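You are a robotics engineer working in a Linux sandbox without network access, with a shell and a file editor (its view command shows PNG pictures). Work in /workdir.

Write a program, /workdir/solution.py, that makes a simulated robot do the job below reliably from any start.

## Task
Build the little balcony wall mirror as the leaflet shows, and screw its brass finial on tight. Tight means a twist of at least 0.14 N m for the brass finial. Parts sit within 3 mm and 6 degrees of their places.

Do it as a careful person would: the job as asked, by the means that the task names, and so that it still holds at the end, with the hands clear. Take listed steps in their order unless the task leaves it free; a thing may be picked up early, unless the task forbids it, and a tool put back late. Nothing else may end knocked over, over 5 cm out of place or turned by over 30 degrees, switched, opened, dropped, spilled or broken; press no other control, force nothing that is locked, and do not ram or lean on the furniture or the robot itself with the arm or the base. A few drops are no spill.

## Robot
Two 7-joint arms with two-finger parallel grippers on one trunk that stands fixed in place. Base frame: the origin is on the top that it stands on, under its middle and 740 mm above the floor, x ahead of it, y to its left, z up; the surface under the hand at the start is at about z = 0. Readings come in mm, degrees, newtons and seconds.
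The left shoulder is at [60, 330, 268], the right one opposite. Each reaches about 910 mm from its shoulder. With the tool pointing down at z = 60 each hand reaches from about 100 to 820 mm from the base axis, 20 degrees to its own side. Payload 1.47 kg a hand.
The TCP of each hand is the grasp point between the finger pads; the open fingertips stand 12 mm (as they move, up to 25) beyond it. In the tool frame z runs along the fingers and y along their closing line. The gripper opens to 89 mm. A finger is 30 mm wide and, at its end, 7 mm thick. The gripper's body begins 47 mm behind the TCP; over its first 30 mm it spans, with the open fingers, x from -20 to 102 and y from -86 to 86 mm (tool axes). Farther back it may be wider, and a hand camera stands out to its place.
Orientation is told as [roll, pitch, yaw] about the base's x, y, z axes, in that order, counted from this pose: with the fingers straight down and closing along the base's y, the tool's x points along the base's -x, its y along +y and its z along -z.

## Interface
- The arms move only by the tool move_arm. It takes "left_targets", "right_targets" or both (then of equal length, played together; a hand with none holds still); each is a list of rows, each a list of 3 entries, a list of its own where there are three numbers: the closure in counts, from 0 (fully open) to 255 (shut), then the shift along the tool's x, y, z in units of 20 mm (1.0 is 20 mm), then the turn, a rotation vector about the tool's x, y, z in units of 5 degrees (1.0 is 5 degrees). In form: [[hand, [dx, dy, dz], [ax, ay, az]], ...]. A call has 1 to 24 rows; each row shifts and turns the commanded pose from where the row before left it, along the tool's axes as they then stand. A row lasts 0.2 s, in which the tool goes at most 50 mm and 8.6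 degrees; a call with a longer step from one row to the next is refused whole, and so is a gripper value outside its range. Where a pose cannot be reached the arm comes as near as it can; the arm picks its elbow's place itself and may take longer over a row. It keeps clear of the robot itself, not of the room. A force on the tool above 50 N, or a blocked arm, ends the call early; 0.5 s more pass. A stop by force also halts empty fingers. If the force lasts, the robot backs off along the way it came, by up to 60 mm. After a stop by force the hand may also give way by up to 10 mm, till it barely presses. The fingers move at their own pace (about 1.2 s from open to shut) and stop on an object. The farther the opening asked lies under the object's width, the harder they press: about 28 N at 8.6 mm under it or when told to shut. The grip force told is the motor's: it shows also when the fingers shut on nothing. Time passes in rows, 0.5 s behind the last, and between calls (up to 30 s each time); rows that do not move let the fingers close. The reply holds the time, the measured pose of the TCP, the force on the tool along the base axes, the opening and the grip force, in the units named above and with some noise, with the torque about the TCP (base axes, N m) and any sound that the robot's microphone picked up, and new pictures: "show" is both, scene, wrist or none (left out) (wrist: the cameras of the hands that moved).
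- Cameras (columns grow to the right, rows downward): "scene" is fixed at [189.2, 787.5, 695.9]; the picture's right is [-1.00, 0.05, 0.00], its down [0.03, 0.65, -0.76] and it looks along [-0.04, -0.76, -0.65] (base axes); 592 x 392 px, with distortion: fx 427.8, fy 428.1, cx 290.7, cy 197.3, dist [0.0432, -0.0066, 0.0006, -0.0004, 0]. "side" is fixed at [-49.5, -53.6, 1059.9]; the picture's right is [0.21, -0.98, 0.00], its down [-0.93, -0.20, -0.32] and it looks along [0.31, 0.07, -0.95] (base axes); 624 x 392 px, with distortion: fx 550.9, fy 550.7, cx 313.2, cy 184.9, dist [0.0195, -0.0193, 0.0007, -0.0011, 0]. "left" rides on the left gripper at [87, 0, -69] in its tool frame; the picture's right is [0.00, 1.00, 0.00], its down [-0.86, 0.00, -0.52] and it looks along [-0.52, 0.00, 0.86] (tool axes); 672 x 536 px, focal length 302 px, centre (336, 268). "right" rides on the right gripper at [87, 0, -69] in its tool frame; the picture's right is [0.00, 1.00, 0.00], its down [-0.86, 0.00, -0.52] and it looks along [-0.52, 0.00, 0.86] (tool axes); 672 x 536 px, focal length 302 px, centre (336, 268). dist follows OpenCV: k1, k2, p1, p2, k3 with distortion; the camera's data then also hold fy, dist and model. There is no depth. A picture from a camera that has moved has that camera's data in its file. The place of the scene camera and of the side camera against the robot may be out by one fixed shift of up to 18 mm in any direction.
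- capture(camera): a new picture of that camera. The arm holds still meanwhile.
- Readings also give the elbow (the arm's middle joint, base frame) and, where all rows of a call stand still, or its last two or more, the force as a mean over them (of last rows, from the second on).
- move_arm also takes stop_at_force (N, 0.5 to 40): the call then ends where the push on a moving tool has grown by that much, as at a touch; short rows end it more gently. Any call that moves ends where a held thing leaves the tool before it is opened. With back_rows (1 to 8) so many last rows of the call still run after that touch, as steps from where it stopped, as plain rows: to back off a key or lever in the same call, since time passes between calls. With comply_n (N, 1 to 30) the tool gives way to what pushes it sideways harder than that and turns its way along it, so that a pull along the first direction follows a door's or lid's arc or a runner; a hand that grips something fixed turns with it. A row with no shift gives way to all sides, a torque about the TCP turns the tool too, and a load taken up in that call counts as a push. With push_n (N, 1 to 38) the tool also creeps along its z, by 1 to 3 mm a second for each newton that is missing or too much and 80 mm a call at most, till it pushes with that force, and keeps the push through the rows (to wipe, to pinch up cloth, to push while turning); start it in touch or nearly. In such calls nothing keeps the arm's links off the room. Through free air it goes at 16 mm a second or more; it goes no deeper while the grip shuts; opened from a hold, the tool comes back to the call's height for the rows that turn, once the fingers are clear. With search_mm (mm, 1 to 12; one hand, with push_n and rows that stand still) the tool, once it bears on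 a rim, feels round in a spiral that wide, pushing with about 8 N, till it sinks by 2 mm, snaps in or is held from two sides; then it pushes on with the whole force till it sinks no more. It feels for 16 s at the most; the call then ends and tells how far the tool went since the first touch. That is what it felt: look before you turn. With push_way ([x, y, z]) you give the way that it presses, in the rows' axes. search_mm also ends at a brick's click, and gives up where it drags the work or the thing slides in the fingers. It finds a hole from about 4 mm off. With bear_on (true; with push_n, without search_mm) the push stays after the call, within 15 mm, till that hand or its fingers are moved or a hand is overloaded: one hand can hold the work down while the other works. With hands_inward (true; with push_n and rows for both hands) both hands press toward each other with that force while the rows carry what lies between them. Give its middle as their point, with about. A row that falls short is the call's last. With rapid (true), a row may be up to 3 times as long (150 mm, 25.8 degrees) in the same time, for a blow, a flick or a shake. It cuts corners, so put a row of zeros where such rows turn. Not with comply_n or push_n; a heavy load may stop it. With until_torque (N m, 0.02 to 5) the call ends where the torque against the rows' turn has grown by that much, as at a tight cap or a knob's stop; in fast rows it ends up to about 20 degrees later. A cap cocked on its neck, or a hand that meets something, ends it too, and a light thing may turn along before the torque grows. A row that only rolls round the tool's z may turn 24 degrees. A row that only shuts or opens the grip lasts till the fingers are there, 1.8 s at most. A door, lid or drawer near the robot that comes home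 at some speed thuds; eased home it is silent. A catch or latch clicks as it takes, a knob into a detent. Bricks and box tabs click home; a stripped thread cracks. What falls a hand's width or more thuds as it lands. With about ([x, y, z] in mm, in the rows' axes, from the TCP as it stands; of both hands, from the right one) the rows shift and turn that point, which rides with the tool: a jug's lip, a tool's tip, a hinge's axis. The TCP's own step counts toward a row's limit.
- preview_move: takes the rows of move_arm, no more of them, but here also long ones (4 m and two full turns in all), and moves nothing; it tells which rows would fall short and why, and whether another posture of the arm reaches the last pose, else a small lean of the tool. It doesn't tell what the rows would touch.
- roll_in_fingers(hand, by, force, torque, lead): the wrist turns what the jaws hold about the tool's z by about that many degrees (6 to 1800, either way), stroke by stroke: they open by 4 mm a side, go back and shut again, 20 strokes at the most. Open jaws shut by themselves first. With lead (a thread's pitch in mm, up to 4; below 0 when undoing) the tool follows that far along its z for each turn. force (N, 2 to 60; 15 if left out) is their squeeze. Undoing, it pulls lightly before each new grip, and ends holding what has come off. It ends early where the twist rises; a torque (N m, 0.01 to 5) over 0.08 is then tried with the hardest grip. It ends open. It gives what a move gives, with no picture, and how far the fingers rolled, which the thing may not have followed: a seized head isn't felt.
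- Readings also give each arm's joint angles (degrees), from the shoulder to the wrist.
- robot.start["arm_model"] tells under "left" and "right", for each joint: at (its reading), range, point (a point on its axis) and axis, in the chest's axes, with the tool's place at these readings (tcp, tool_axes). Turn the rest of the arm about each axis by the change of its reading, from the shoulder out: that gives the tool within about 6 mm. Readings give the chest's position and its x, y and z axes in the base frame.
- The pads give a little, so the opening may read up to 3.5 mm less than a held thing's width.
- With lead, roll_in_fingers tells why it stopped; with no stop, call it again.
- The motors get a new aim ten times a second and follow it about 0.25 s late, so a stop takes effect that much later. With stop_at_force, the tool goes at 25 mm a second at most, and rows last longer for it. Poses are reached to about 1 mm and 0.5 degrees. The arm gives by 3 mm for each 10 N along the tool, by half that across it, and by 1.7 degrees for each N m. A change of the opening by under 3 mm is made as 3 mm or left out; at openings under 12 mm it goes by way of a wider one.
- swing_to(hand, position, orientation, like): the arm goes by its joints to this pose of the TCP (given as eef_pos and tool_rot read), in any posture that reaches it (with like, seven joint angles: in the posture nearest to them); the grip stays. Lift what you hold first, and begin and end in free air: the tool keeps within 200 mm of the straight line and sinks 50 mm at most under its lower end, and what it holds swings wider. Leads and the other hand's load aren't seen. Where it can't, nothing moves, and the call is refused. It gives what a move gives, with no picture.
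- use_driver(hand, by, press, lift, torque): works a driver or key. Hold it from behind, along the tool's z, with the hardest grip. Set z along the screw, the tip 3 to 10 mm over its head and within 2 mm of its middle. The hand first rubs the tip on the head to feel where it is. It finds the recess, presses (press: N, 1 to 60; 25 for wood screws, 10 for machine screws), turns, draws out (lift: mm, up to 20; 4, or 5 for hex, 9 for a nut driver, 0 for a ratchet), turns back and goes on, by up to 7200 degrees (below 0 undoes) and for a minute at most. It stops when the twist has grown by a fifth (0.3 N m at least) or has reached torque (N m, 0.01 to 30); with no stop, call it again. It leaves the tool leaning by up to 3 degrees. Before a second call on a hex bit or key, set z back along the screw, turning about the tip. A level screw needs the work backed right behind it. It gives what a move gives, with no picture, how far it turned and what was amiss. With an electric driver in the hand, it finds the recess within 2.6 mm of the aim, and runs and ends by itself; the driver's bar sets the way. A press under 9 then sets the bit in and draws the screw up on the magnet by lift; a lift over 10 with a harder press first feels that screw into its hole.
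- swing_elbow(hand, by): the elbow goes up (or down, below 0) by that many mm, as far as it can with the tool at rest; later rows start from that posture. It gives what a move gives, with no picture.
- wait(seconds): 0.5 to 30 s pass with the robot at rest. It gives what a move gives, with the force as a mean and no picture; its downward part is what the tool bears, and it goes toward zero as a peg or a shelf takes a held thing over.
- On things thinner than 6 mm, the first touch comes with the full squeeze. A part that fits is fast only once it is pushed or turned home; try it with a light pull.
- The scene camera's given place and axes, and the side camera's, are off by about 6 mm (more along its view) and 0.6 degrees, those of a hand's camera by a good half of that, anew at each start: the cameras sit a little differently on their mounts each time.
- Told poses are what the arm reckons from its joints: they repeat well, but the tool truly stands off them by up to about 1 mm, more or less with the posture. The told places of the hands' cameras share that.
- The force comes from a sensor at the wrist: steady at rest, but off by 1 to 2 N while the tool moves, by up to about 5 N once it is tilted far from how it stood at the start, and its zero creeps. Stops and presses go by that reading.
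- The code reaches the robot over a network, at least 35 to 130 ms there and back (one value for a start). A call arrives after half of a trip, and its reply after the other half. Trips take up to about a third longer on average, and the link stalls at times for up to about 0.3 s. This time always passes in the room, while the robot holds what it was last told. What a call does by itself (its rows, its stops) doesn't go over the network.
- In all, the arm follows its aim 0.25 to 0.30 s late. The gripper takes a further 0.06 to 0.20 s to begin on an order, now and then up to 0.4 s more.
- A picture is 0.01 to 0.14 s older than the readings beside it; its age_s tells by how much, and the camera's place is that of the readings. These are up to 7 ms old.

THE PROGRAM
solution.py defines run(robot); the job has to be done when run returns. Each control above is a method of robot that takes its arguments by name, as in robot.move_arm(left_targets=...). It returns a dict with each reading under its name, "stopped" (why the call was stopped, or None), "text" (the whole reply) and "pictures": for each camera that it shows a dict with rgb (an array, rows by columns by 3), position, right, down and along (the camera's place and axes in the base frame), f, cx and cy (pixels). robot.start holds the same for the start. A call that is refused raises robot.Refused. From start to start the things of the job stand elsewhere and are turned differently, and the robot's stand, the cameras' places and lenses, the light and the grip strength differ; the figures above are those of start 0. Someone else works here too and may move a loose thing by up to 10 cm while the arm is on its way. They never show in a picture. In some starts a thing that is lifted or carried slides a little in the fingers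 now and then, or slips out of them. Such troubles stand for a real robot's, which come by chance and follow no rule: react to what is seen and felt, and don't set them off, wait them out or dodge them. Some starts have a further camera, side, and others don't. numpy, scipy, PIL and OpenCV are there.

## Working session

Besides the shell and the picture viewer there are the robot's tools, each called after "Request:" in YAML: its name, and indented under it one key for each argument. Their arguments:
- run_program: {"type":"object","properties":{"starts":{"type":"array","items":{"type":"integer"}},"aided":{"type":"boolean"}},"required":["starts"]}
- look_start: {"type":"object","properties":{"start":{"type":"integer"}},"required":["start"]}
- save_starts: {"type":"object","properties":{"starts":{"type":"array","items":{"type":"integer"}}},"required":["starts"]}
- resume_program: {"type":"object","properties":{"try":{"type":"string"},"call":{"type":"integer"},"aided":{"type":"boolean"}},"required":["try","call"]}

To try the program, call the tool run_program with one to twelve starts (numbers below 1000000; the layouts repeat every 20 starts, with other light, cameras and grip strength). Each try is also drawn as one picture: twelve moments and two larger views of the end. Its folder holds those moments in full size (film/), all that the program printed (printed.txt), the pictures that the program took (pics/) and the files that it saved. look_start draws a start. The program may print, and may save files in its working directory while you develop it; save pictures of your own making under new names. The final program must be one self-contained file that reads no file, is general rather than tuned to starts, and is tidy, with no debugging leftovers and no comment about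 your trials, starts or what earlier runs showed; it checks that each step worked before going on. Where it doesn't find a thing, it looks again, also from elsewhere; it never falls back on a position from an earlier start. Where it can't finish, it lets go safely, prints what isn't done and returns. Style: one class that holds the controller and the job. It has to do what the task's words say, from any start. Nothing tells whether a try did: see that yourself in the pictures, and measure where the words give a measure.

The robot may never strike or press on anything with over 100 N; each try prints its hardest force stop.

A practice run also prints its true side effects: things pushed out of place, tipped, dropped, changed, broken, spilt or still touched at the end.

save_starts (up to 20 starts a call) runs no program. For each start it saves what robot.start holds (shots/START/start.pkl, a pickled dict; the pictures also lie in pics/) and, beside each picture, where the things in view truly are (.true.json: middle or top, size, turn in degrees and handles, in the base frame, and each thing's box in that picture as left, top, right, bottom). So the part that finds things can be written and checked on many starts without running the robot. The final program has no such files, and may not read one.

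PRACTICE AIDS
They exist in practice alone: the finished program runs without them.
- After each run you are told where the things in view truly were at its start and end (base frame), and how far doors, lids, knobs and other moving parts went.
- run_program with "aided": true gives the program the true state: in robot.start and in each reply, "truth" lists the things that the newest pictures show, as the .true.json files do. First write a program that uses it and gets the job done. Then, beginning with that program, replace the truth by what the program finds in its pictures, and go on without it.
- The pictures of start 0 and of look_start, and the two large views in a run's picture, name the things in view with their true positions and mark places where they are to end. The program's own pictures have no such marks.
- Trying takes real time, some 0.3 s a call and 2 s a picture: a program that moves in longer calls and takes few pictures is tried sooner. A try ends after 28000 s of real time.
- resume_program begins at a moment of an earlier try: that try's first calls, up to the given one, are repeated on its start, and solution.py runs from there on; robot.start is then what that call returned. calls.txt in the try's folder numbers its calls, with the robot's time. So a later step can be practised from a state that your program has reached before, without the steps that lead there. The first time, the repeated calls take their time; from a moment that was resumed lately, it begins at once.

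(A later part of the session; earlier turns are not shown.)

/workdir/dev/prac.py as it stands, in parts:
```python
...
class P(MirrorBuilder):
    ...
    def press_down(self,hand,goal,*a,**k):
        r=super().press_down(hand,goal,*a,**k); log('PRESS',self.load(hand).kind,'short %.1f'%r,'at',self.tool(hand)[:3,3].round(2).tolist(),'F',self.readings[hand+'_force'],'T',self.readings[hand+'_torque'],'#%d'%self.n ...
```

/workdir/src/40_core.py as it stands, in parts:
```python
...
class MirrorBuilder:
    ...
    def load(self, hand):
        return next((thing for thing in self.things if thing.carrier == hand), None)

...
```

```bash
cd /workdir; sed -i "s/log('PRESS',self.load(hand).kind,/log('PRESS',self.load(hand) and self.load(hand).kind,/" dev/prac.py; for s in 2 5 0; do echo == $s; sed -n '/FORCED/,$p' runs/055_start$s/log.txt | grep -v " sill True\|^  File\|^    " | sed 's/leal.*sils/sils/; s/canc:[0-9.]* //; s/pilp.*//' | cut -c1-170 | head -90; done
```

```text
== 2
FORCED DROP short railing #72 [-65. -17.  88.]
   #75 t89 wait {'seconds': 1.0} -> [ 400.3 -559.2  479.7] F [ 0.   0.2 -0.3] gap 88.8 | None | head pan, tilt: [3.1, 68.1]
SETBACK #75 RuntimeError: forced | add add insert line_up line_up travel
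==== STEP 0 short railing t93
#77 SEAT short railing False m1.00 s1.00 [0.8, 1.7, 3.8, 0.5, 0.3, -0.1, 0.2]
#80 SEAT short railing False m0.95 s1.00 [0.2, 1.6, 4.7, 0.9, 0.6, -0.4, 0.2]
#83 SEAT short railing False m0.62 s0.90 [-0.1, 3.0, 0.3, 0.0, 0.2, 4.6, 0.2]
#87 SEAT short railing True m0.41 s0.81 [1.0, -1.3, 2.0, 0.6, 2.3, 2.2, -0.1]
STASH 1 call 87
==== STEP 1 short railing t100
plan left seat short railing [232.5 314.9   3.6] y-100.2 t0.2 1.3s 4 previews cost 7.9 tool [237.4 342.5  44.2] hd -100 lean -15 local [-27.9   0.   40.7]
#95 review left 2.4s: sils:0.79 canc:0.99(e3,0,0) lonr:0.62 shor:1.00 
#98 review left 1.9s: sils:0.79 canc:0.99(e3,0,0) lonr:0.56 shor:0.98 
#105 hold short railing m0.98 s1.00 m0.98 s1.00  [0.1, -0.0, -0.1, 0.1, -0.0, -0.5] gap 6.1
FORCED DROP short railing #111 [ 66. -16.  88.]
   #114 t127 wait {'seconds': 1.0} -> [ 400.3 -559.2  479.7] F [ 0.   0.1 -0.2] gap 88.8 | None | head pan, tilt: [3.1, 68.1]
SETBACK #114 RuntimeError: forced | add add insert line_up line_up travel
==== STEP 1 short railing t130
#116 SEAT short railing False m0.00 s0.90 [0.0, 0.0, 0.0, 0.0, 0.0, 0.0, 0.0]
#119 SEAT short railing False m0.00 s1.00 [0.0, 0.0, 0.0, 0.0, 0.0, 0.0, 0.0]
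#122 SEAT short railing False m0.00 s0.90 [0.0, 0.0, 0.0, 0.0, 0.0, 0.0, 0.0]
#125 SEAT short railing False m0.00 s1.00 [0.0, 0.0, 0.0, 0.0, 0.0, 0.0, 0.0]
SETBACK #125 RuntimeError: the short railing is not in its seat | add add check_seat
==== STEP 1 short railing t147
plan left seat short railing [267.   23.8  17.5] y174.4 t0.1 0.5s 0 previews None
plan right seat short railing [267.   23.8  17.5] y174.4 t0.1 0.5s 0 previews None
plan left land short railing [267.   23.8  17.5] y174.4 t0.1 0.9s 0 previews None
plan right land short railing [267.   23.8  17.5] y174.4 t0.1 0.9s 0 previews None
SETBACK #134 RuntimeError: there is no way to take the short railing as it lies | add add fetch choose
==== STEP 1 short railing t182
plan left seat short railing [292.2 166.8  20. ] y162.8 t118.8 0.0s 0 previews None
plan right seat short railing [292.2 166.8  20. ] y162.8 t118.8 0.0s 0 previews None
plan left land short railing [292.2 166.8  20. ] y162.8 t118.8 0.0s 0 previews None
plan right land short railing [292.2 166.8  20. ] y162.8 t118.8 0.0s 0 previews None
DRAG #142 [292.2 166.8  20. ] y162.8 t118.8
Traceback (most recent call last):
AttributeError: 'NoneType' object has no attribute 'kind'

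== 5
FORCED DROP short railing #74 [-67. -16.  88.]
   #77 t99 wait {'seconds': 1.0} -> [ 400.8 -559.2  479.8] F [-0.1  0.2  0.2] gap 88.8 | None | 
SETBACK #77 RuntimeError: forced | add add insert line_up line_up travel
==== STEP 0 short railing t103
#79 SEAT short railing False m0.00 s0.90 [0.0, 0.0, 0.0, 0.0, 0.0, 0.0, 0.0]
#83 SEAT short railing False m0.17 s0.85 [-0.1, -1.4, -0.4, -0.7, -0.0, -0.6, -0.2]
#86 SEAT short railing False m0.29 s0.84 [-0.2, -1.1, 0.7, -0.7, 0.3, -1.9, 0.5]
#90 SEAT short railing False m0.15 s0.79 [0.3, -0.0, -0.3, -0.6, 0.1, -0.7, -0.1]
SETBACK #90 RuntimeError: the short railing is not in its seat | add add check_seat
==== STEP 0 short railing t122
plan left seat short railing [276.7 271.3   3.9] y-85.2 t0.2 1.1s 4 previews cost 8.5 tool [274.5 299.1  44.6] hd -85 lean -15 local [-27.9   0.   40.7]
plan right seat short railing [276.7 271.3   3.9] y-85.2 t0.2 2.4s 6 previews cost 22.1 tool [274.5 299.   49.3] hd -85 lean -10 local [-27.7   0.   45.4]
#106 review left 7.1s: sils:0.74 lonr:0.63 shor:0.97 shor:0.97(e4,0,0) 
#109 review left 9.2s: sils:0.74 lonr:0.61(e109,0,0) shor:0.97(e4,-0,0) 
plan left seat short railing [327.5 140.8  24.2] y-88.3 t94.4 0.0s 0 previews None
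plan right seat short railing [327.5 140.8  24.2] y-88.3 t94.4 0.0s 0 previews None
plan left land short railing [327.5 140.8  24.2] y-88.3 t94.4 0.5s 4 previews cost 27.1 tool [305.9 165.1  46.8] hd -88 lean 0 local [-25.   24.1  19. ]
plan right land short railing [327.5 140.8  24.2] y-88.3 t94.4 0.6s 6 previews cost 26.1 tool [305.9 165.1  46.8] hd -88 lean 0 local [-25.   24.1  19. ]
#129 review right 6.8s: sils:0.95 lonr:0.63(e7,0,1) shor:1.00 shor:0.76 
#132 review right 5.6s: sils:0.98 lonr:0.63(e7,0,1) shor:1.00 shor:0.85 
   #137 t198 move_arm {} -> [303.7 165.1  48.3] F [-0.5  0.1  1.9] gap 0.0 | stopped in row 1 (right hand): the held thing left the tool; the commanded pose is now the me
SETBACK #137 RuntimeError: the right hand is stopped on its way | add add fetch pick move
   #138 t199 move_arm {'stop_at_force': 10} -> [303.7 165.3  58.6] F [-0.5  0.1  0.2] gap 0.0 | stopped in row 3 (right hand): the held thing left the tool; the commanded
==== STEP 0 short railing t199
plan left seat short railing [277.7 271.5   4.1] y-85.3 t0.0 1.3s 8 previews cost 8.5 tool [275.4 299.3  44.8] hd -85 lean -15 local [-27.9   0.   40.7]
plan right seat short railing [277.7 271.5   4.1] y-85.3 t0.0 2.5s 4 previews cost 21.6 tool [275.4 299.2  49.5] hd -85 lean -10 local [-27.7   0.   45.4]
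#154 review left 5.5s: sils:0.98 lonr:0.64 shor:0.98 
#157 review left 8.5s: sils:0.98 lonr:0.56 shor:0.92 
#164 hold short railing m0.78 s1.00 m0.79 s1.00  [-0.0, 0.4, 0.0, 0.2, -0.1, -0.2] gap 5.9
FORCED DROP short railing #170 [-66. -17.  88.]
   #173 t244 wait {'seconds': 1.0} -> [ 400.8 -559.7  480.2] F [-0.2  0.5  0.5] gap 0.0 | None | 
SETBACK #173 RuntimeError: forced | add add insert line_up line_up travel
==== STEP 0 short railing t250
#176 SEAT short railing False m0.02 s0.90 [-0.3, -0.0, 0.0, 0.0, -0.1, 0.2, 0.0]
#180 SEAT short railing False m0.12 s0.85 [-0.0, -2.5, -1.2, 1.0, -0.0, 0.3, -0.1]
#183 SEAT short railing False m0.24 s0.82 [-0.1, -2.4, -1.1, -0.3, 0.2, -0.7, 0.2]
#187 SEAT short railing False m0.16 s0.79 [0.5, -0.1, -0.9, 0.0, 0.3, -0.0, -0.2]
SETBACK #187 RuntimeError: the short railing is not in its seat | add add check_seat
==== STEP 0 short railing t296
plan left seat short railing [345.9 145.8  29.1] y-85.8 t131.5 0.0s 0 previews None
plan right seat short railing [345.9 145.8  29.1] y-85.8 t131.5 0.0s 0 previews None
plan left land short railing [345.9 145.8  29.1] y-85.8 t131.5 0.1s 0 previews None
plan right land short railing [345.9 145.8  29.1] y-85.8 t131.5 0.1s 0 previews None
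DRAG #189 [345.9 145.8  29.1] y-85.8 t131.5
Traceback (most recent call last):
AttributeError: 'NoneType' object has no attribute 'kind'

== 0
FORCED DROP short railing #75 [-68. -16.  88.]
   #78 t99 wait {'seconds': 1.0} -> [ 399.5 -559.9  479.6] F [0.  0.3 0. ] gap 88.7 | None | 
SETBACK #78 RuntimeError: forced | add add insert line_up line_up travel
==== STEP 0 short railing t102
#80 SEAT short railing False m0.00 s0.90 [0.0, 0.0, 0.0, 0.0, 0.0, 0.0, 0.0]
#83 SEAT short railing False m0.00 s0.81 [0.0, 0.0, 0.0, 0.0, 0.0, 0.0, 0.0]
#86 SEAT short railing False m0.00 s0.81 [0.0, 0.0, 0.0, 0.0, 0.0, 0.0, 0.0]
#89 SEAT short railing False m0.00 s1.00 [0.0, 0.0, 0.0, 0.0, 0.0, 0.0, 0.0]
SETBACK #89 RuntimeError: the short railing is not in its seat | add add check_seat
==== STEP 0 short railing t116
plan left seat short railing [265.7 381.2   4.5] y-91.3 t0.1 0.5s 4 previews cost 5.0 tool [266.2 402.   44.8] hd -91 lean -10 local [-20.8   0.   40.3]
#99 review left 4.1s: sils:0.88(e3,0,0) lonr:0.60 shor:0.99 
#102 review left 4.5s: sils:0.91 lonr:0.63 shor:0.99 
#109 hold short railing m0.92 s1.00 m0.92 s1.00  [-0.2, -0.5, -0.5, -0.0, -0.2, -0.1] gap 6.1
#116 hold short railing m0.83 s1.00 m0.82 s1.00  [-0.1, -0.1, 0.0, 0.1, 0.2, 0.0] gap 6.1
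#119 hold short railing m0.93 s1.00 m0.94 s1.00  [0.0, 0.0, -0.1, -0.3, -0.3, -0.0] gap 6.1
PRESS short railing short 0.6 at [351.3, -47.6, 55.7] F [0.2, -0.1, -0.2] T [0.02, 0.04, 0.0] #123
PRESS short railing short -0.0 at [351.4, -48.0, 53.2] F [0.0, -0.1, 0.0] T [0.02, 0.0, -0.01] #125
PRESS short railing short 4.7 at [350.5, -47.9, 50.4] F [0.0, 0.1, 0.5] T [0.0, 0.0, 0.0] #126
#127 hold short railing m0.88 s0.90 m0.88 s0.90  [-0.2, 0.1, 0.1, 0.1, -0.0, -0.0] gap 6.1
#131 SEAT short railing True m1.00 s0.90 [-0.1, -0.1, 0.3, -0.0, -0.5, -0.4, 0.3]
STASH 1 call 131
==== STEP 1 short railing t157
plan right seat short railing [ 354.  -101.2    3.2] y-113.6 t89.9 0.0s 0 previews None
plan left seat short railing [ 354.  -101.2    3.2] y-113.6 t89.9 0.0s 0 previews None
plan right land short railing [ 354.  -101.2    3.2] y-113.6 t89.9 0.5s 8 previews cost 44.9 tool [ 368.2 -116.1   27.3] hd 66 lean 0 local [  8.  -24.1  19. ]
plan left land short railing [ 354.  -101.2    3.2] y-113.6 t89.9 0.4s 4 previews cost 45.2 tool [ 368.2 -116.1   27.3] hd 66 lean 0 local [  8.  -24.1  19. ]
#166 review right 4.1s: sils:0.88 lonr:0.83 shor:0.79 
#169 review right 2.7s: sils:0.88 lonr:0.83 shor:0.88 
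#176 hold short railing m0.85 s1.00 m0.85 s1.00  [-0.1, -0.0, -0.0, 0.0, -0.0, -0.2] gap 38.1
#177 hold short railing m0.85 s1.00 m0.85 s1.00  [-0.0, 0.0, 0.0, -0.0, -0.0, -0.0] gap 38.1
leads_on False [ 343.5 -510.5   20.7] y-29.8 t89.9 0.9s
leads_on False [ 341.  -520.1   20.7] y0.2 t89.9 0.9s
leads_on False [ 376.5 -529.5   20.7] y150.2 t89.9 0.9s
leads_on False [ 360.1 -539.    20.7] y90.2 t89.9 0.8s
leads_on False [ 343.6 -529.5   20.7] y30.2 t89.9 0.8s
leads_on False [ 350.5 -503.6   20.7] y-59.8 t89.9 0.9s
leads_on False [ 350.5 -536.5   20.7] y60.2 t89.9 0.9s
leads_on False [ 379.  -519.9   20.7] y-179.8 t89.9 0.9s
leads_on False [ 359.9 -501.    20.7] y-89.8 t89.9 0.9s
leads_on False [ 376.4 -510.5   20.7] y-149.8 t89.9 0.9s
leads_on False [ 369.5 -536.4   20.7] y120.2 t89.9 0.9s
leads_on False [ 369.5 -503.5   20.7] y-119.8 t89.9 0.9s
leads_on False [ 350.6 -536.5    3.2] y-29.8 t90.0 0.9s
leads_on False [ 343.6 -529.6    3.2] y-59.8 t90.0 0.9s
leads_on False [ 360.1 -539.     3.2] y0.2 t90.0 0.9s
leads_on False [ 341.  -520.1    3.2] y-89.8 t90.0 0.9s
leads_on False [ 369.6 -536.4    3.2] y30.2 t90.0 0.9s
leads_on False [ 343.5 -510.6    3.2] y-119.8 t90.0 0.9s
leads_on False [ 376.5 -529.4    3.2] y60.2 t90.0 1.0s
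leads_on False [ 350.4 -503.6    3.2] y-149.8 t90.0 0.9s
leads_on False [ 379.  -519.9    3.2] y90.2 t90.0 0.9s
leads_on False [ 359.9 -501.     3.2] y-179.8 t90.0 0.9s
leads_on False [ 376.4 -510.4    3.2] y120.2 t90.0 1.0s
leads_on False [ 369.4 -503.5    3.2] y150.2 t90.0 1.0s
PRESS short railing short 5.0 at [350.2, -536.9, 37.5] F [-0.1, 0.0, 0.4] T [0.01, -0.09, 0.0] #184
#188 review right 2.2s: sils:0.38 canc:0.99(e3,0,0) lonr:0.83(e3,-1,0) shor:0.90 
plan right seat short railing [ 345.4 -507.     2.6] y-119.7 t89.9 0.0s 0 previews None
plan left seat short railing [ 345.4 -507.     2.6] y-119.7 t89.9 0.0s 0 previews None
plan right land short railing [ 345.4 -507.     2.6] y-119.7 t89.9 0.7s 4 previews cost 24.2 tool [ 349.5 -538.1   26.7] hd 60 lean -0 local [ 25.  -24.1  19. ]
plan left land short railing [ 345.4 -507.     2.6] y-119.7 t89.9 0.6s 0 previews None
#195 review right 2.1s: sils:0.38 canc:0.99(e3,0,0) lonr:0.83(e3,-1,0) shor:0.82 
#198 review right 1.6s: sils:0.38 canc:0.99(e3,0,0) lonr:0.83(e3,-1,0) shor:0.94 
#205 hold short railing m0.81 s1.00 m0.80 s1.00  [-0.1, -0.2, 0.0, 0.0, -0.0, -0.1] gap 38.1
#205 HANDOVER right
#210 hold short railing m0.77 s1.00 m0.79 s1.00  [-0.1, -0.1, -0.0, 0.0, 0.1, -0.0] gap 38.1
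#220 HANDED left 6
#221 hold short railing m0.89 s1.00 m0.89 s1.00  [-0.3, -0.0, -0.0, -0.2, 0.1, 0.0] gap 6.1
leads_on True [460. 120.   0.] y30.1 t0.1 0.0s
PRESS short railing short 5.2 at [439.5, 107.2, 38.8] F [0.0, 0.1, 0.6] T [-0.01, 0.02, 0.0] #227
#231 review left 2.1s: sils:0.38 canc:0.99(e3,0,0) lonr:0.83(e3,-1,0) shor:0.96 
plan left seat short railing [460.4 119.2  -0.2] y30.2 t0.4 0.1s 4 previews cost 2.6 tool [451.5 114.1  38.9] hd 30 lean -0 local [-10.    0.   39.2]
#238 review left 2.3s: sils:0.38 canc:0.99(e3,0,0) lonr:0.83(e3,-1,0) shor:0.94 
#241 review left 1.1s: sils:0.38 canc:0.99(e3,0,0) lonr:0.83(e3,-1,0) shor:0.99 
#248 hold short railing m0.89 s1.00 m0.89 s1.00  [0.0, 0.0, 0.1, 0.0, 0.0, 0.0] gap 6.1
FORCED DROP short railing #250 [213. -62. 360.]
   #251 t344 move_arm {} -> [260.4 220.1 399.7] F [ 0.   0.3 -0.1] gap 20.1 | None | heard: thud
   #253 t347 wait {'seconds': 1.0} -> [ 399.8 -560.   480. ] F [-0.4  0.3 -0.3] gap 54.1 | None | 
SETBACK #253 RuntimeError: forced | add add insert line_up line_up locate look_from travel
==== STEP 1 short railing t347
plan left seat short railing [293.1 201.9  -0.4] y-1.3 t0.0 0.1s 4 previews cost 4.4 tool [277.1 202.3  38.8] hd -1 lean 0 local [-16.    0.   39.2]
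#267 review left 9.5s: sils:0.94 canc:0.99(e3,0,0) lonr:0.65 shor:0.78(e17,180,-67) 
plan left seat short railing [273.1 201.7  -0.1] y178.8 t0.0 0.1s 4 previews cost 4.1 tool [289.1 201.4  39.1] hd -181 lean 0 local [-16.    0.   39.2]
#275 review left 6.4s: sils:0.96 canc:0.99(e3,0,0) lonr:0.58(e3,-0,0) shor:0.59(e17,180,-67) 
plan left seat short railing [270.6 201.9   0.1] y-1.0 t0.0 0.2s 4 previews cost 4.1 tool [251.6 202.2  39.3] hd -1 lean 0 local [-19.    0.   39.2]
#283 review left 10.0s: sils:0.84 canc:0.99(e3,0,0) lonr:0.62 shor:0.74(e17,180,-67) 
plan left seat short railing [273.3 201.4   0.1] y178.7 t0.0 0.1s 4 previews cost 4.1 tool [289.3 201.1  39.3] hd -181 lean 0 local [-16.    0.   39.2]
#291 review left 6.9s: sils:0.97 canc:0.99(e3,0,0) lonr:0.62 shor:0.64(e17,180,-67) 
plan left seat short railing [270.6 201.9   0.1] y-0.9 t0.0 0.2s 4 previews cost 4.0 tool [251.6 202.2  39.3] hd -1 lean -0 local [-19.    0.   39.2]
#299 review left 9.8s: sils:0.86 canc:0.99(e3,0,0) lonr:0.63 shor:0.72(e17,180,-67) 
```

```bash
cd /workdir; python - <<'E'
import pickle
for s in (2,5,0):
    V=pickle.load(open(f'runs/055_start{s}/views.pkl','rb')); last=None
    for n,v in V.items():
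        t=sorted((x['centre'],x['yaw'],x.get('tilt')) for x in v['truth'] or [] if x['name']=='short railing')
        if t!=last and len(t)==2: print(s,n,t)
        if len(t)==2: last=t
E
```

```text
2 5 [([232.0, 318.0, 24.0], -101.0, 0), ([250.0, 412.0, 24.0], -101.0, 0)]
2 66 [([232.0, 318.0, 24.0], -101.0, 0), ([250.0, 411.0, 85.0], -100.0, 0)]
2 77 [([232.0, 318.0, 24.0], -101.0, 0), ([266.0, 25.0, 37.0], 174.0, 0)]
2 105 [([232.0, 318.0, 84.0], -100.0, 0), ([266.0, 25.0, 37.0], 174.0, 0)]
2 116 [([266.0, 25.0, 37.0], 174.0, 0), ([301.0, 186.0, 12.0], 163.0, 119)]
5 5 [([270.0, 367.0, 24.0], -85.0, 0), ([278.0, 271.0, 24.0], -85.0, 0)]
5 68 [([269.0, 367.0, 85.0], -85.0, 0), ([278.0, 271.0, 24.0], -85.0, 0)]
5 79 [([278.0, 271.0, 24.0], -85.0, 0), ([304.0, 140.0, 21.0], -88.0, 90)]
5 154 [([278.0, 271.0, 24.0], -85.0, 0), ([307.0, 141.0, 21.0], -94.0, 90)]
5 164 [([277.0, 271.0, 85.0], -86.0, 0), ([307.0, 141.0, 21.0], -94.0, 90)]
5 176 [([307.0, 141.0, 21.0], -92.0, 90), ([359.0, 146.0, 14.0], -85.0, 128)]
0 6 [([264.0, 285.0, 24.0], -91.0, 0), ([266.0, 381.0, 24.0], -91.0, 0)]
0 69 [([264.0, 284.0, 84.0], -92.0, 0), ([266.0, 381.0, 24.0], -91.0, 0)]
0 80 [([266.0, 381.0, 24.0], -91.0, 0), ([371.0, -109.0, 3.0], -114.0, 90)]
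0 109 [([265.0, 382.0, 85.0], -91.0, 1), ([371.0, -109.0, 3.0], -114.0, 90)]
0 116 [([332.0, -56.0, 108.0], -159.0, 0), ([371.0, -109.0, 3.0], -114.0, 90)]
0 119 [([333.0, -56.0, 45.0], -158.0, 0), ([371.0, -109.0, 3.0], -114.0, 90)]
0 127 [([332.0, -56.0, 30.0], -158.0, 0), ([371.0, -109.0, 3.0], -114.0, 90)]
0 131 [([332.0, -56.0, 30.0], -159.0, 0), ([371.0, -109.0, 3.0], -114.0, 90)]
0 176 [([332.0, -56.0, 30.0], -159.0, 0), ([372.0, -108.0, 63.0], -113.0, 90)]
0 188 [([332.0, -56.0, 30.0], -159.0, 0), ([362.0, -516.0, 3.0], -120.0, 90)]
0 205 [([332.0, -56.0, 30.0], -159.0, 0), ([362.0, -516.0, 64.0], -119.0, 90)]
0 210 [([332.0, -56.0, 30.0], -159.0, 0), ([400.0, 0.0, 399.0], 0.0, 0)]
0 231 [([332.0, -56.0, 30.0], -159.0, 0), ([461.0, 119.0, 19.0], 30.0, 0)]
0 248 [([332.0, -56.0, 30.0], -159.0, 0), ([462.0, 120.0, 80.0], 31.0, 1)]
0 255 [([274.0, 216.0, 10.0], -1.0, 67), ([332.0, -56.0, 30.0], -159.0, 0)]
```

```bash
cd /workdir && cp dev/final_051.py solution.py && wc -l solution.py src/* && cat dev/final.sh && ls
```

```text
  1979 solution.py
   103 src/10_geometry.py
   284 src/20_shapes.py
   302 src/30_vision.py
   108 src/35_arms.py
   151 src/38_plan.py
   235 src/40_core.py
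   221 src/50_look.py
   189 src/60_handle.py
   160 src/65_pick.py
   234 src/70_place.py
    71 src/80_job.py
  4037 total
#!/bin/sh
cd /workdir && { cat src/*.py | sed -e :a -e '/^\n*$/{$d;N;ba' -e '}'; printf '\n\ndef run(robot):\n    MirrorBuilder(robot).build()\n'; } > solution.py && python3 -c "exec(open('solution.py').read())" && wc -l solution.py
dev
mk.sh
mont.py
pics
runs
shots
solution.py
src
src_027
src_032
src_036
src_037
src_040
src_042a
src_043
src_046
src_051
start0
tab.py
```

```bash
cd /workdir && diff -ru src_051 src | head -700
```

```text
diff -ru src_051/38_plan.py src/38_plan.py
--- src_051/38_plan.py	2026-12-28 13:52:27.117438980 +0000
+++ src/38_plan.py	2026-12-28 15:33:17.853636290 +0000
@@ -10,8 +10,8 @@
     return Record(tool=tool, width=width, cost=cost + abs(lean) / 15)
 
 
-# The widths of a railing between the fingers.
-BY_FACES, BY_EDGES = 6, 38
+# The widths of a railing between the fingers, and how far off its middle they leave room for the other hand.
+BY_FACES, BY_EDGES, NEAR_END = 6, 38, 18
 
 
 def railing_grasps(places, headings):
@@ -22,8 +22,9 @@
 
 
 def edge_grasps(places):
-    """For a railing that lies flat: near one end, with the camera outward, so as to leave room for the other hand."""
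-    return [grasp(BY_EDGES, (end * x, 0, 19), 90 + 90 * end, 0, bite, cost=x / 5 - SHALLOW * bite, roll=roll)
+    """For a railing that lies: best near one end, with the camera outward, so as to leave room for the other hand."""
+    return [grasp(BY_EDGES, (end * x, 0, 19), 90 + 90 * end, 0, bite, roll=roll,
+                  cost=(x / 5 if x > NEAR_END else 25) - SHALLOW * bite)
             for x in places for end in (-1, 1) for roll in (-90, 90) for bite in (1.8, 1.0, 0.0)]
 
 
@@ -49,8 +50,11 @@
 # Grasps that serve only to bring a part to a better place. The finial is taken across at any angle, or by its ends.
 SPARE_GRASPS = {
     **GRASPS,
-    "short railing": GRASPS["short railing"] + railing_grasps((-31, 16, 31), (0, 180)) + edge_grasps((25, 31)),
-    "long railing": GRASPS["long railing"] + railing_grasps((-72, 72), (0,)) + edge_grasps((30, 45, 70)),
+    "short railing": GRASPS["short railing"] + railing_grasps((-31, 16, 31), (0, 180)) + edge_grasps((8, 25, 31)),
+    "long railing": GRASPS["long railing"] + railing_grasps((-72, 72), (0,)) + edge_grasps((8, 30, 45, 70)),
+    "pillar": GRASPS["pillar"] + [grasp(width, (0, 0, z), 0, lean, bite, cost=SHALLOW * (8 - bite))
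+                                  for width, z in ((17, 14), (14, 40), (14, 78), (17, 104))
+                                  for lean in range(60, 121, 15) for bite in (7, 3)],
     "finial": [grasp(20, (0, 0, 7), 0, lean, bite, aside, SHALLOW * (7.5 - bite))
                for lean in range(-135, 136, 15) for aside in (0, -10, 10) for bite in (7.5, 5.5, 3.5)]
     + [grasp(32, (0, 0, 16), 0, 0, bite, aside, 8 + SHALLOW * (7.5 - bite), roll)
diff -ru src_051/40_core.py src/40_core.py
--- src_051/40_core.py	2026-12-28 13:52:27.117318019 +0000
+++ src/40_core.py	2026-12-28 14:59:40.240526552 +0000
@@ -34,6 +34,7 @@
         self.things = []
         self.memory = []
         self.upset = {"finial"}
+        self.dropped = None
         self.steps_done = 0
 
     # ------------------------------------------------------------ readings and plain moves
@@ -122,6 +123,12 @@
     def scenery(self, without=None):
         return self.solids_of(thing for thing in self.things if thing is not without and thing.carrier not in SIDES)
 
+    def clutter(self, without):
+        """The stand and the things on the table, but for the floors of the trays."""
+        floors = [SHAPES[kind].solids[0] for kind in TRAYS]
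+        return [(pose, [box for box in solids if not any(box is floor for floor in floors)])
+                for pose, solids in self.scenery(without) + self.stand()]
+
     def obstacles(self, hand, without=None):
         """What is in the hand's way once the other arm is parked."""
         return self.room(25) + self.scenery(without) + self.berth(hand) + self.stand()
diff -ru src_051/50_look.py src/50_look.py
--- src_051/50_look.py	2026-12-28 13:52:27.117359019 +0000
+++ src/50_look.py	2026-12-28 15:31:36.242175282 +0000
@@ -23,11 +23,15 @@
                   and not any(thing is other or thing.carrier == other.kind for other in without)]
         return [(view.tool, gripper_solids(view.gap)[0])] + self.solids_of(things)
 
+    def floors(self):
+        """What a part may lie on, as pose, solid and height: the trays, then the sill, then the canopy in its seat."""
+        things = sum(map(self.loose, TRAYS + ("sill",)), [])
+        things += [thing for thing in self.things if (thing.kind, thing.carrier) == ("canopy", "sill")]
+        return [(pose, box, pose[2, 3] + box.high[2]) for pose, (box, *_) in self.solids_of(things)]
+
     def floor_at(self, point):
-        trays = [thing for thing in self.things if thing.kind in TRAYS]
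-        inside = any(distance(carry(inverse(tray.pose), [(*point[:2], 2)]), SHAPES[tray.kind].solids[0])[0] < 0
-                     for tray in trays)
-        return 5.0 if inside else 0.0
+        return max([0.0] + [height for pose, box, height in self.floors()
+                            if distance(carry(inverse(pose), [(*point[:2], height - 1)]), box)[0] < 0])
 
     def settled(self, kind, pose):
         """The nearest pose in which the thing rests on the table or on a tray."""
@@ -38,10 +42,33 @@
         floor = self.floor_at(middle) if kind in GRASPS else 0.0
         return shifted(rest, np.r_[(middle - carry(rest, SHAPES[kind].middle))[:2], floor])
 
+    def leaning_fits(self, view, kind, pose, blockers):
+        """Yields the fits, from this pose and from slanted ones, in which the part leans on something."""
+        model, rest = SHAPES[kind], self.settled(kind, pose)
+        middle, floor = carry(rest, model.middle), carry(rest, model.points)[:, 2].min()
+        props = self.stand() + self.solids_of(thing for thing in self.things if thing.carrier == "sill"
+                                              or (thing.carrier is None and thing.kind != kind))
+        guesses = [pose]
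+        for way in range(0, 360, 60) if clearance(carry(rest, model.points), 0.0, props) < 25 else ():
+            slanted = frame(middle, 0, 25, way) @ inverse(frame(middle, yaw=way)) @ rest
+            height = middle[2] + floor - carry(slanted, model.points)[:, 2].min()
+            guesses.append(shifted(slanted, ground(view, project(view, [middle])[0], height) - middle))
+        for guess in guesses:
+            result = fit(view, model, guess, frame(carry(guess, model.middle)), (6, 6, 6, 10, 10, 6), blockers,
+                         (10, 8, 5, 3, 2, 2))
+            points = carry(result.pose, model.points)
+            stands = kind in RAILINGS and tilt_of(result.pose) < 45
+            if not stands and -3 < clearance(points, 0.0, props) < 6 and points[:, 2].min() > -3:
+                yield result
+
     def refit(self, view, kind, pose, blockers):
+        """Fits the thing as it would rest near the pose. One that was dropped may lean, if that fits plainly better."""
         guess = self.settled(kind, pose)
         middle = frame(carry(guess, SHAPES[kind].middle))
-        return fit(view, self.shape_of(kind), guess, middle, (4, 4, 1, 0.3, 0.3, 4), blockers)
+        level = fit(view, self.shape_of(kind), guess, middle, (4, 4, 1, 0.3, 0.3, 4), blockers)
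+        leaning = self.leaning_fits(view, kind, pose, blockers) if kind == self.dropped and level.match < 0.8 else ()
+        return max((result for result in leaning if result.match > max(SURE, level.match + 0.15)),
+                   key=lambda result: result.hits, default=level)
 
     def track(self, view, thing):
         """Fits a resting thing where it was last seen. Tells whether the picture shows it there."""
@@ -65,15 +92,21 @@
         return result.match > TRUSTED
 
     def spot(self, view, family):
-        """All things of this family that the picture seems to show."""
+        """All things of this family that the picture seems to show. One that was dropped may lie on the mirror."""
         earlier = sum(FAMILIES[:FAMILIES.index(family)], ())
         known = [thing for thing in self.things if thing.trust > TRUSTED and thing.kind not in TRAYS
                  and (thing.carrier in SIDES or (thing.carrier or thing.kind) in earlier)]
         masks = [(view.tool, gripper_solids(view.gap)[0])] + self.solids_of(known)
         covered = silhouette(view, masks + (self.robot_parts(view.hand) if "pillar" in earlier else []))
         blockers, found = self.blockers(view, sum(map(self.loose, family), [])), []
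+        if self.dropped in family:
+            place, top, height = self.floors()[-1]
+            above = [(pose, [box for box in solids if pose[2, 3] + box.high[2] > height + 1]) for pose, solids in masks]
+            covered = covered & ~silhouette(view, [(place, [top])]) | silhouette(view, masks[:1] + above)
         for kind in family:
             postures = POSTURES[kind] if kind in self.upset else POSTURES[kind][:1]
+            if kind == self.dropped:
+                postures = postures + [shifted(posture, UP * height) for posture in postures]
             for sighting in sightings(view, kind, self.shape_of(kind), postures, covered, blockers):
                 result = self.refit(view, kind, sighting.pose, blockers)
                 enough = 0.75 if kind in TRAYS else max(TRUSTED, FOUND - sighting.score)
diff -ru src_051/60_handle.py src/60_handle.py
--- src_051/60_handle.py	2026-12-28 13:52:27.117338929 +0000
+++ src/60_handle.py	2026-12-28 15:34:20.753648960 +0000
@@ -73,9 +73,7 @@
         """The places on the table or in a tray that are most open and easiest to reach, each with a cost."""
         spots = np.array([(x, y, self.floor_at((x, y))) for x in range(160, 561, 20)
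                           for y in range(self.table_end + 220, 561, 20)])
-        floors = [SHAPES[kind].solids[0] for kind in TRAYS]
-        boxes = [(inverse(pose), box) for pose, solids in self.scenery(thing) + self.stand() for box in solids
-                 if not any(box is floor for floor in floors)]
+        boxes = [(inverse(pose), box) for pose, solids in self.clutter(thing) for box in solids]
         low, high = (np.min([distance(carry(back, spots + UP * z), box) for back, box in boxes], axis=0).clip(0, 140)
                      for z in (6, 110))
         stretch = np.abs(norm((spots - self.arms[hand].points[0])[:, :2], axis=1) - 350)
@@ -108,6 +106,7 @@
     def plans(self, hand, step, thing, dearest=None):
         """Yields the ways to take the thing and seat it, or else to put it down at less than the dearest price."""
         obstacles, own = self.obstacles(hand, thing), self.solids_of([thing])
+        slant = 0.5 if SHAPES[thing.kind].period else 0.1
         sequel = (functools.partial(self.seatings, hand, step, thing) if dearest is None else
                   functools.partial(self.landings, hand, thing, self.free_spots(hand, thing), dearest))
 
@@ -115,7 +114,7 @@
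             gap = choice.width + 16
             tools = [thing.pose @ turn @ choice.tool for turn in likenesses(thing.kind)]
             options = [Record(tool=tool, cost=choice.cost + tilt_of(tool @ FINGERS_DOWN) / 30)
-                       for tool in tools if abs(tool[2, 1]) < 0.1 and tool[2, 2] < -0.4]
+                       for tool in tools if abs(tool[2, 1]) < slant and tool[2, 2] < -0.4]
             if not options or clearance(carry(options[0].tool, hand_cloud(gap)[0]), 0.0, own) < 3:
                 return []
             options = best_of(self.ranked(hand, options, (choice.width, gap), obstacles, 0.7), 6)
@@ -150,9 +149,28 @@
         return (option for option in self.ranked(hand, options, (20, AROUND_FINIAL), obstacles, 0.7) if all(
             clearance(carry(pose, points), margins, obstacles, 2) > 1 for pose in line(option.via, option.tool)))
 
+    def drags(self, hand, railing):
+        """Yields the ways to set the shut fingers on the railing and drag it to where it has room."""
+        model, clutter, obstacles = SHAPES[railing.kind], self.clutter(railing), self.obstacles(hand, railing)
+        body, options = carry(railing.pose, model.points), []
+        for way, length in itertools.product(range(0, 360, 15), (60, 100, 150)):
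+            shift = carry(frame(yaw=way), (length, 0, 0))
+            flat = self.settled(railing.kind, shifted(railing.pose, shift))
+            room = clearance(carry(flat, model.points), 0.0, clutter, 50)
+            if room > 5 and in_workspace(flat[:3, 3] - (80, 0, 0)) and all(
+                    clearance(body + 3 * UP + share * shift, 0.0, clutter, 1) > 0 for share in np.linspace(0.1, 1, 10)):
+                for heading, aside in itertools.product(range(0, 360, 30), (0, -0.5, 0.5)):
+                    contact = carry(railing.pose, model.middle + (aside * model.hull[:, 0].max(), 0, 0))
+                    tool = tool_pose(contact + UP * (fingertip(0) + 4), heading)
+                    askew = abs(tool[:3, 0] @ railing.pose[:3, 1]) + abs(aside)
+                    options.append(Record(tool=tool, via=shifted(tool, shift), cost=length / 30 - room / 8 + 5 * askew))
+        points, margins = hand_cloud(0)
+        return (option for option in self.ranked(hand, options, (0,), obstacles, 0.7) if all(
+            clearance(carry(pose, points), margins, obstacles, 2) > 1 for pose in line(option.via, option.tool)))
+
     def choose(self, step, thing):
         """The plan for taking the thing, and whether its grasp serves to seat it. The nearer hand is asked first."""
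-        for dearest, good in ((None, 8), (TOPPLING, 16)):
+        for dearest, good in ((None, 8), (TOPPLING if step.kind == "finial" else np.inf, 16)):
             plans = []
             for hand in sorted(SIDES, key=lambda hand: -SIDES[hand] * thing.pose[1, 3]):
                 if not any(plan.cost < good for plan in plans):
@@ -163,6 +181,8 @@
         try:
             if step.kind == "finial":
                 self.draw_out(thing)
+            elif step.kind in RAILINGS and tilt_of(thing.pose) > 45:
+                self.drag_out(thing)
         finally:
             self.lose(thing)
         raise RuntimeError(f"there is no way to take the {step.kind} as it lies")
diff -ru src_051/65_pick.py src/65_pick.py
--- src_051/65_pick.py	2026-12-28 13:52:27.117458090 +0000
+++ src/65_pick.py	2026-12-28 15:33:17.853804050 +0000
@@ -66,6 +66,20 @@
                 return self.withdraw(hand, AROUND_FINIAL - 10)
         return None
 
+    def drag_out(self, railing):
+        """Drags a railing that leans on something, or lies hemmed in, into the open."""
+        for hand in sorted(SIDES, key=lambda hand: -SIDES[hand] * railing.pose[1, 3]):
+            plan = self.first_in_reach(hand, self.drags(hand, railing))
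+            if plan:
+                self.set_gap(hand, 0)
+                self.travel(hand, plan.tool, UP * 110)
+                self.move(hand, shifted(plan.tool, UP * 20))
+                if self.press_down(hand, shifted(plan.tool, -8 * UP), 3) > 1:
+                    goal = shifted(self.tool(hand), (plan.via - plan.tool)[:3, 3])
+                    self.play(hand, self.rows(hand, goal, 2.0), push_n=6)
+                return self.move(hand, shifted(self.tool(hand), UP * 60))
+        return None
+
     def fit_hold(self, view, thing, spread, slides=(0,), swings=(0,), **options):
         """The best fit of a held part, from where it would be after each slide and swing between the pads."""
         tool, gap = self.tool(thing.hand), self.gap(thing.hand)
@@ -128,7 +142,7 @@
         for _ in range(10):
             for thing in filter(None, map(self.load, SIDES)):
                 thing.tries -= 1
-                if thing.width == BY_EDGES and not thing.doubtful:
+                if thing.width == BY_EDGES and not thing.doubtful and abs(inverse(thing.pose)[0, 3]) > NEAR_END:
                     self.hand_over(thing.hand)
                 elif thing.width == BY_FACES and thing.doubtful:
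                     with contextlib.suppress(RuntimeError):
diff -ru src_051/80_job.py src/80_job.py
--- src_051/80_job.py	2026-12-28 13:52:27.117401470 +0000
+++ src/80_job.py	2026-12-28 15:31:36.241080851 +0000
@@ -12,11 +12,14 @@
             self.fasten(thing.hand, step, thing)
         self.check_seat(thing.hand, thing)
         self.steps_done += 1
+        if all(later.kind != self.dropped for later in STEPS[self.steps_done:]):
+            self.dropped = None
 
     def lose(self, thing):
         """Forgets where the thing is, and that it was upright."""
         self.things = [other for other in self.things if other is not thing]
         self.upset.add(thing.kind)
+        self.dropped = thing.kind
         self.memory = []
 
     def write_off(self, thing):
```

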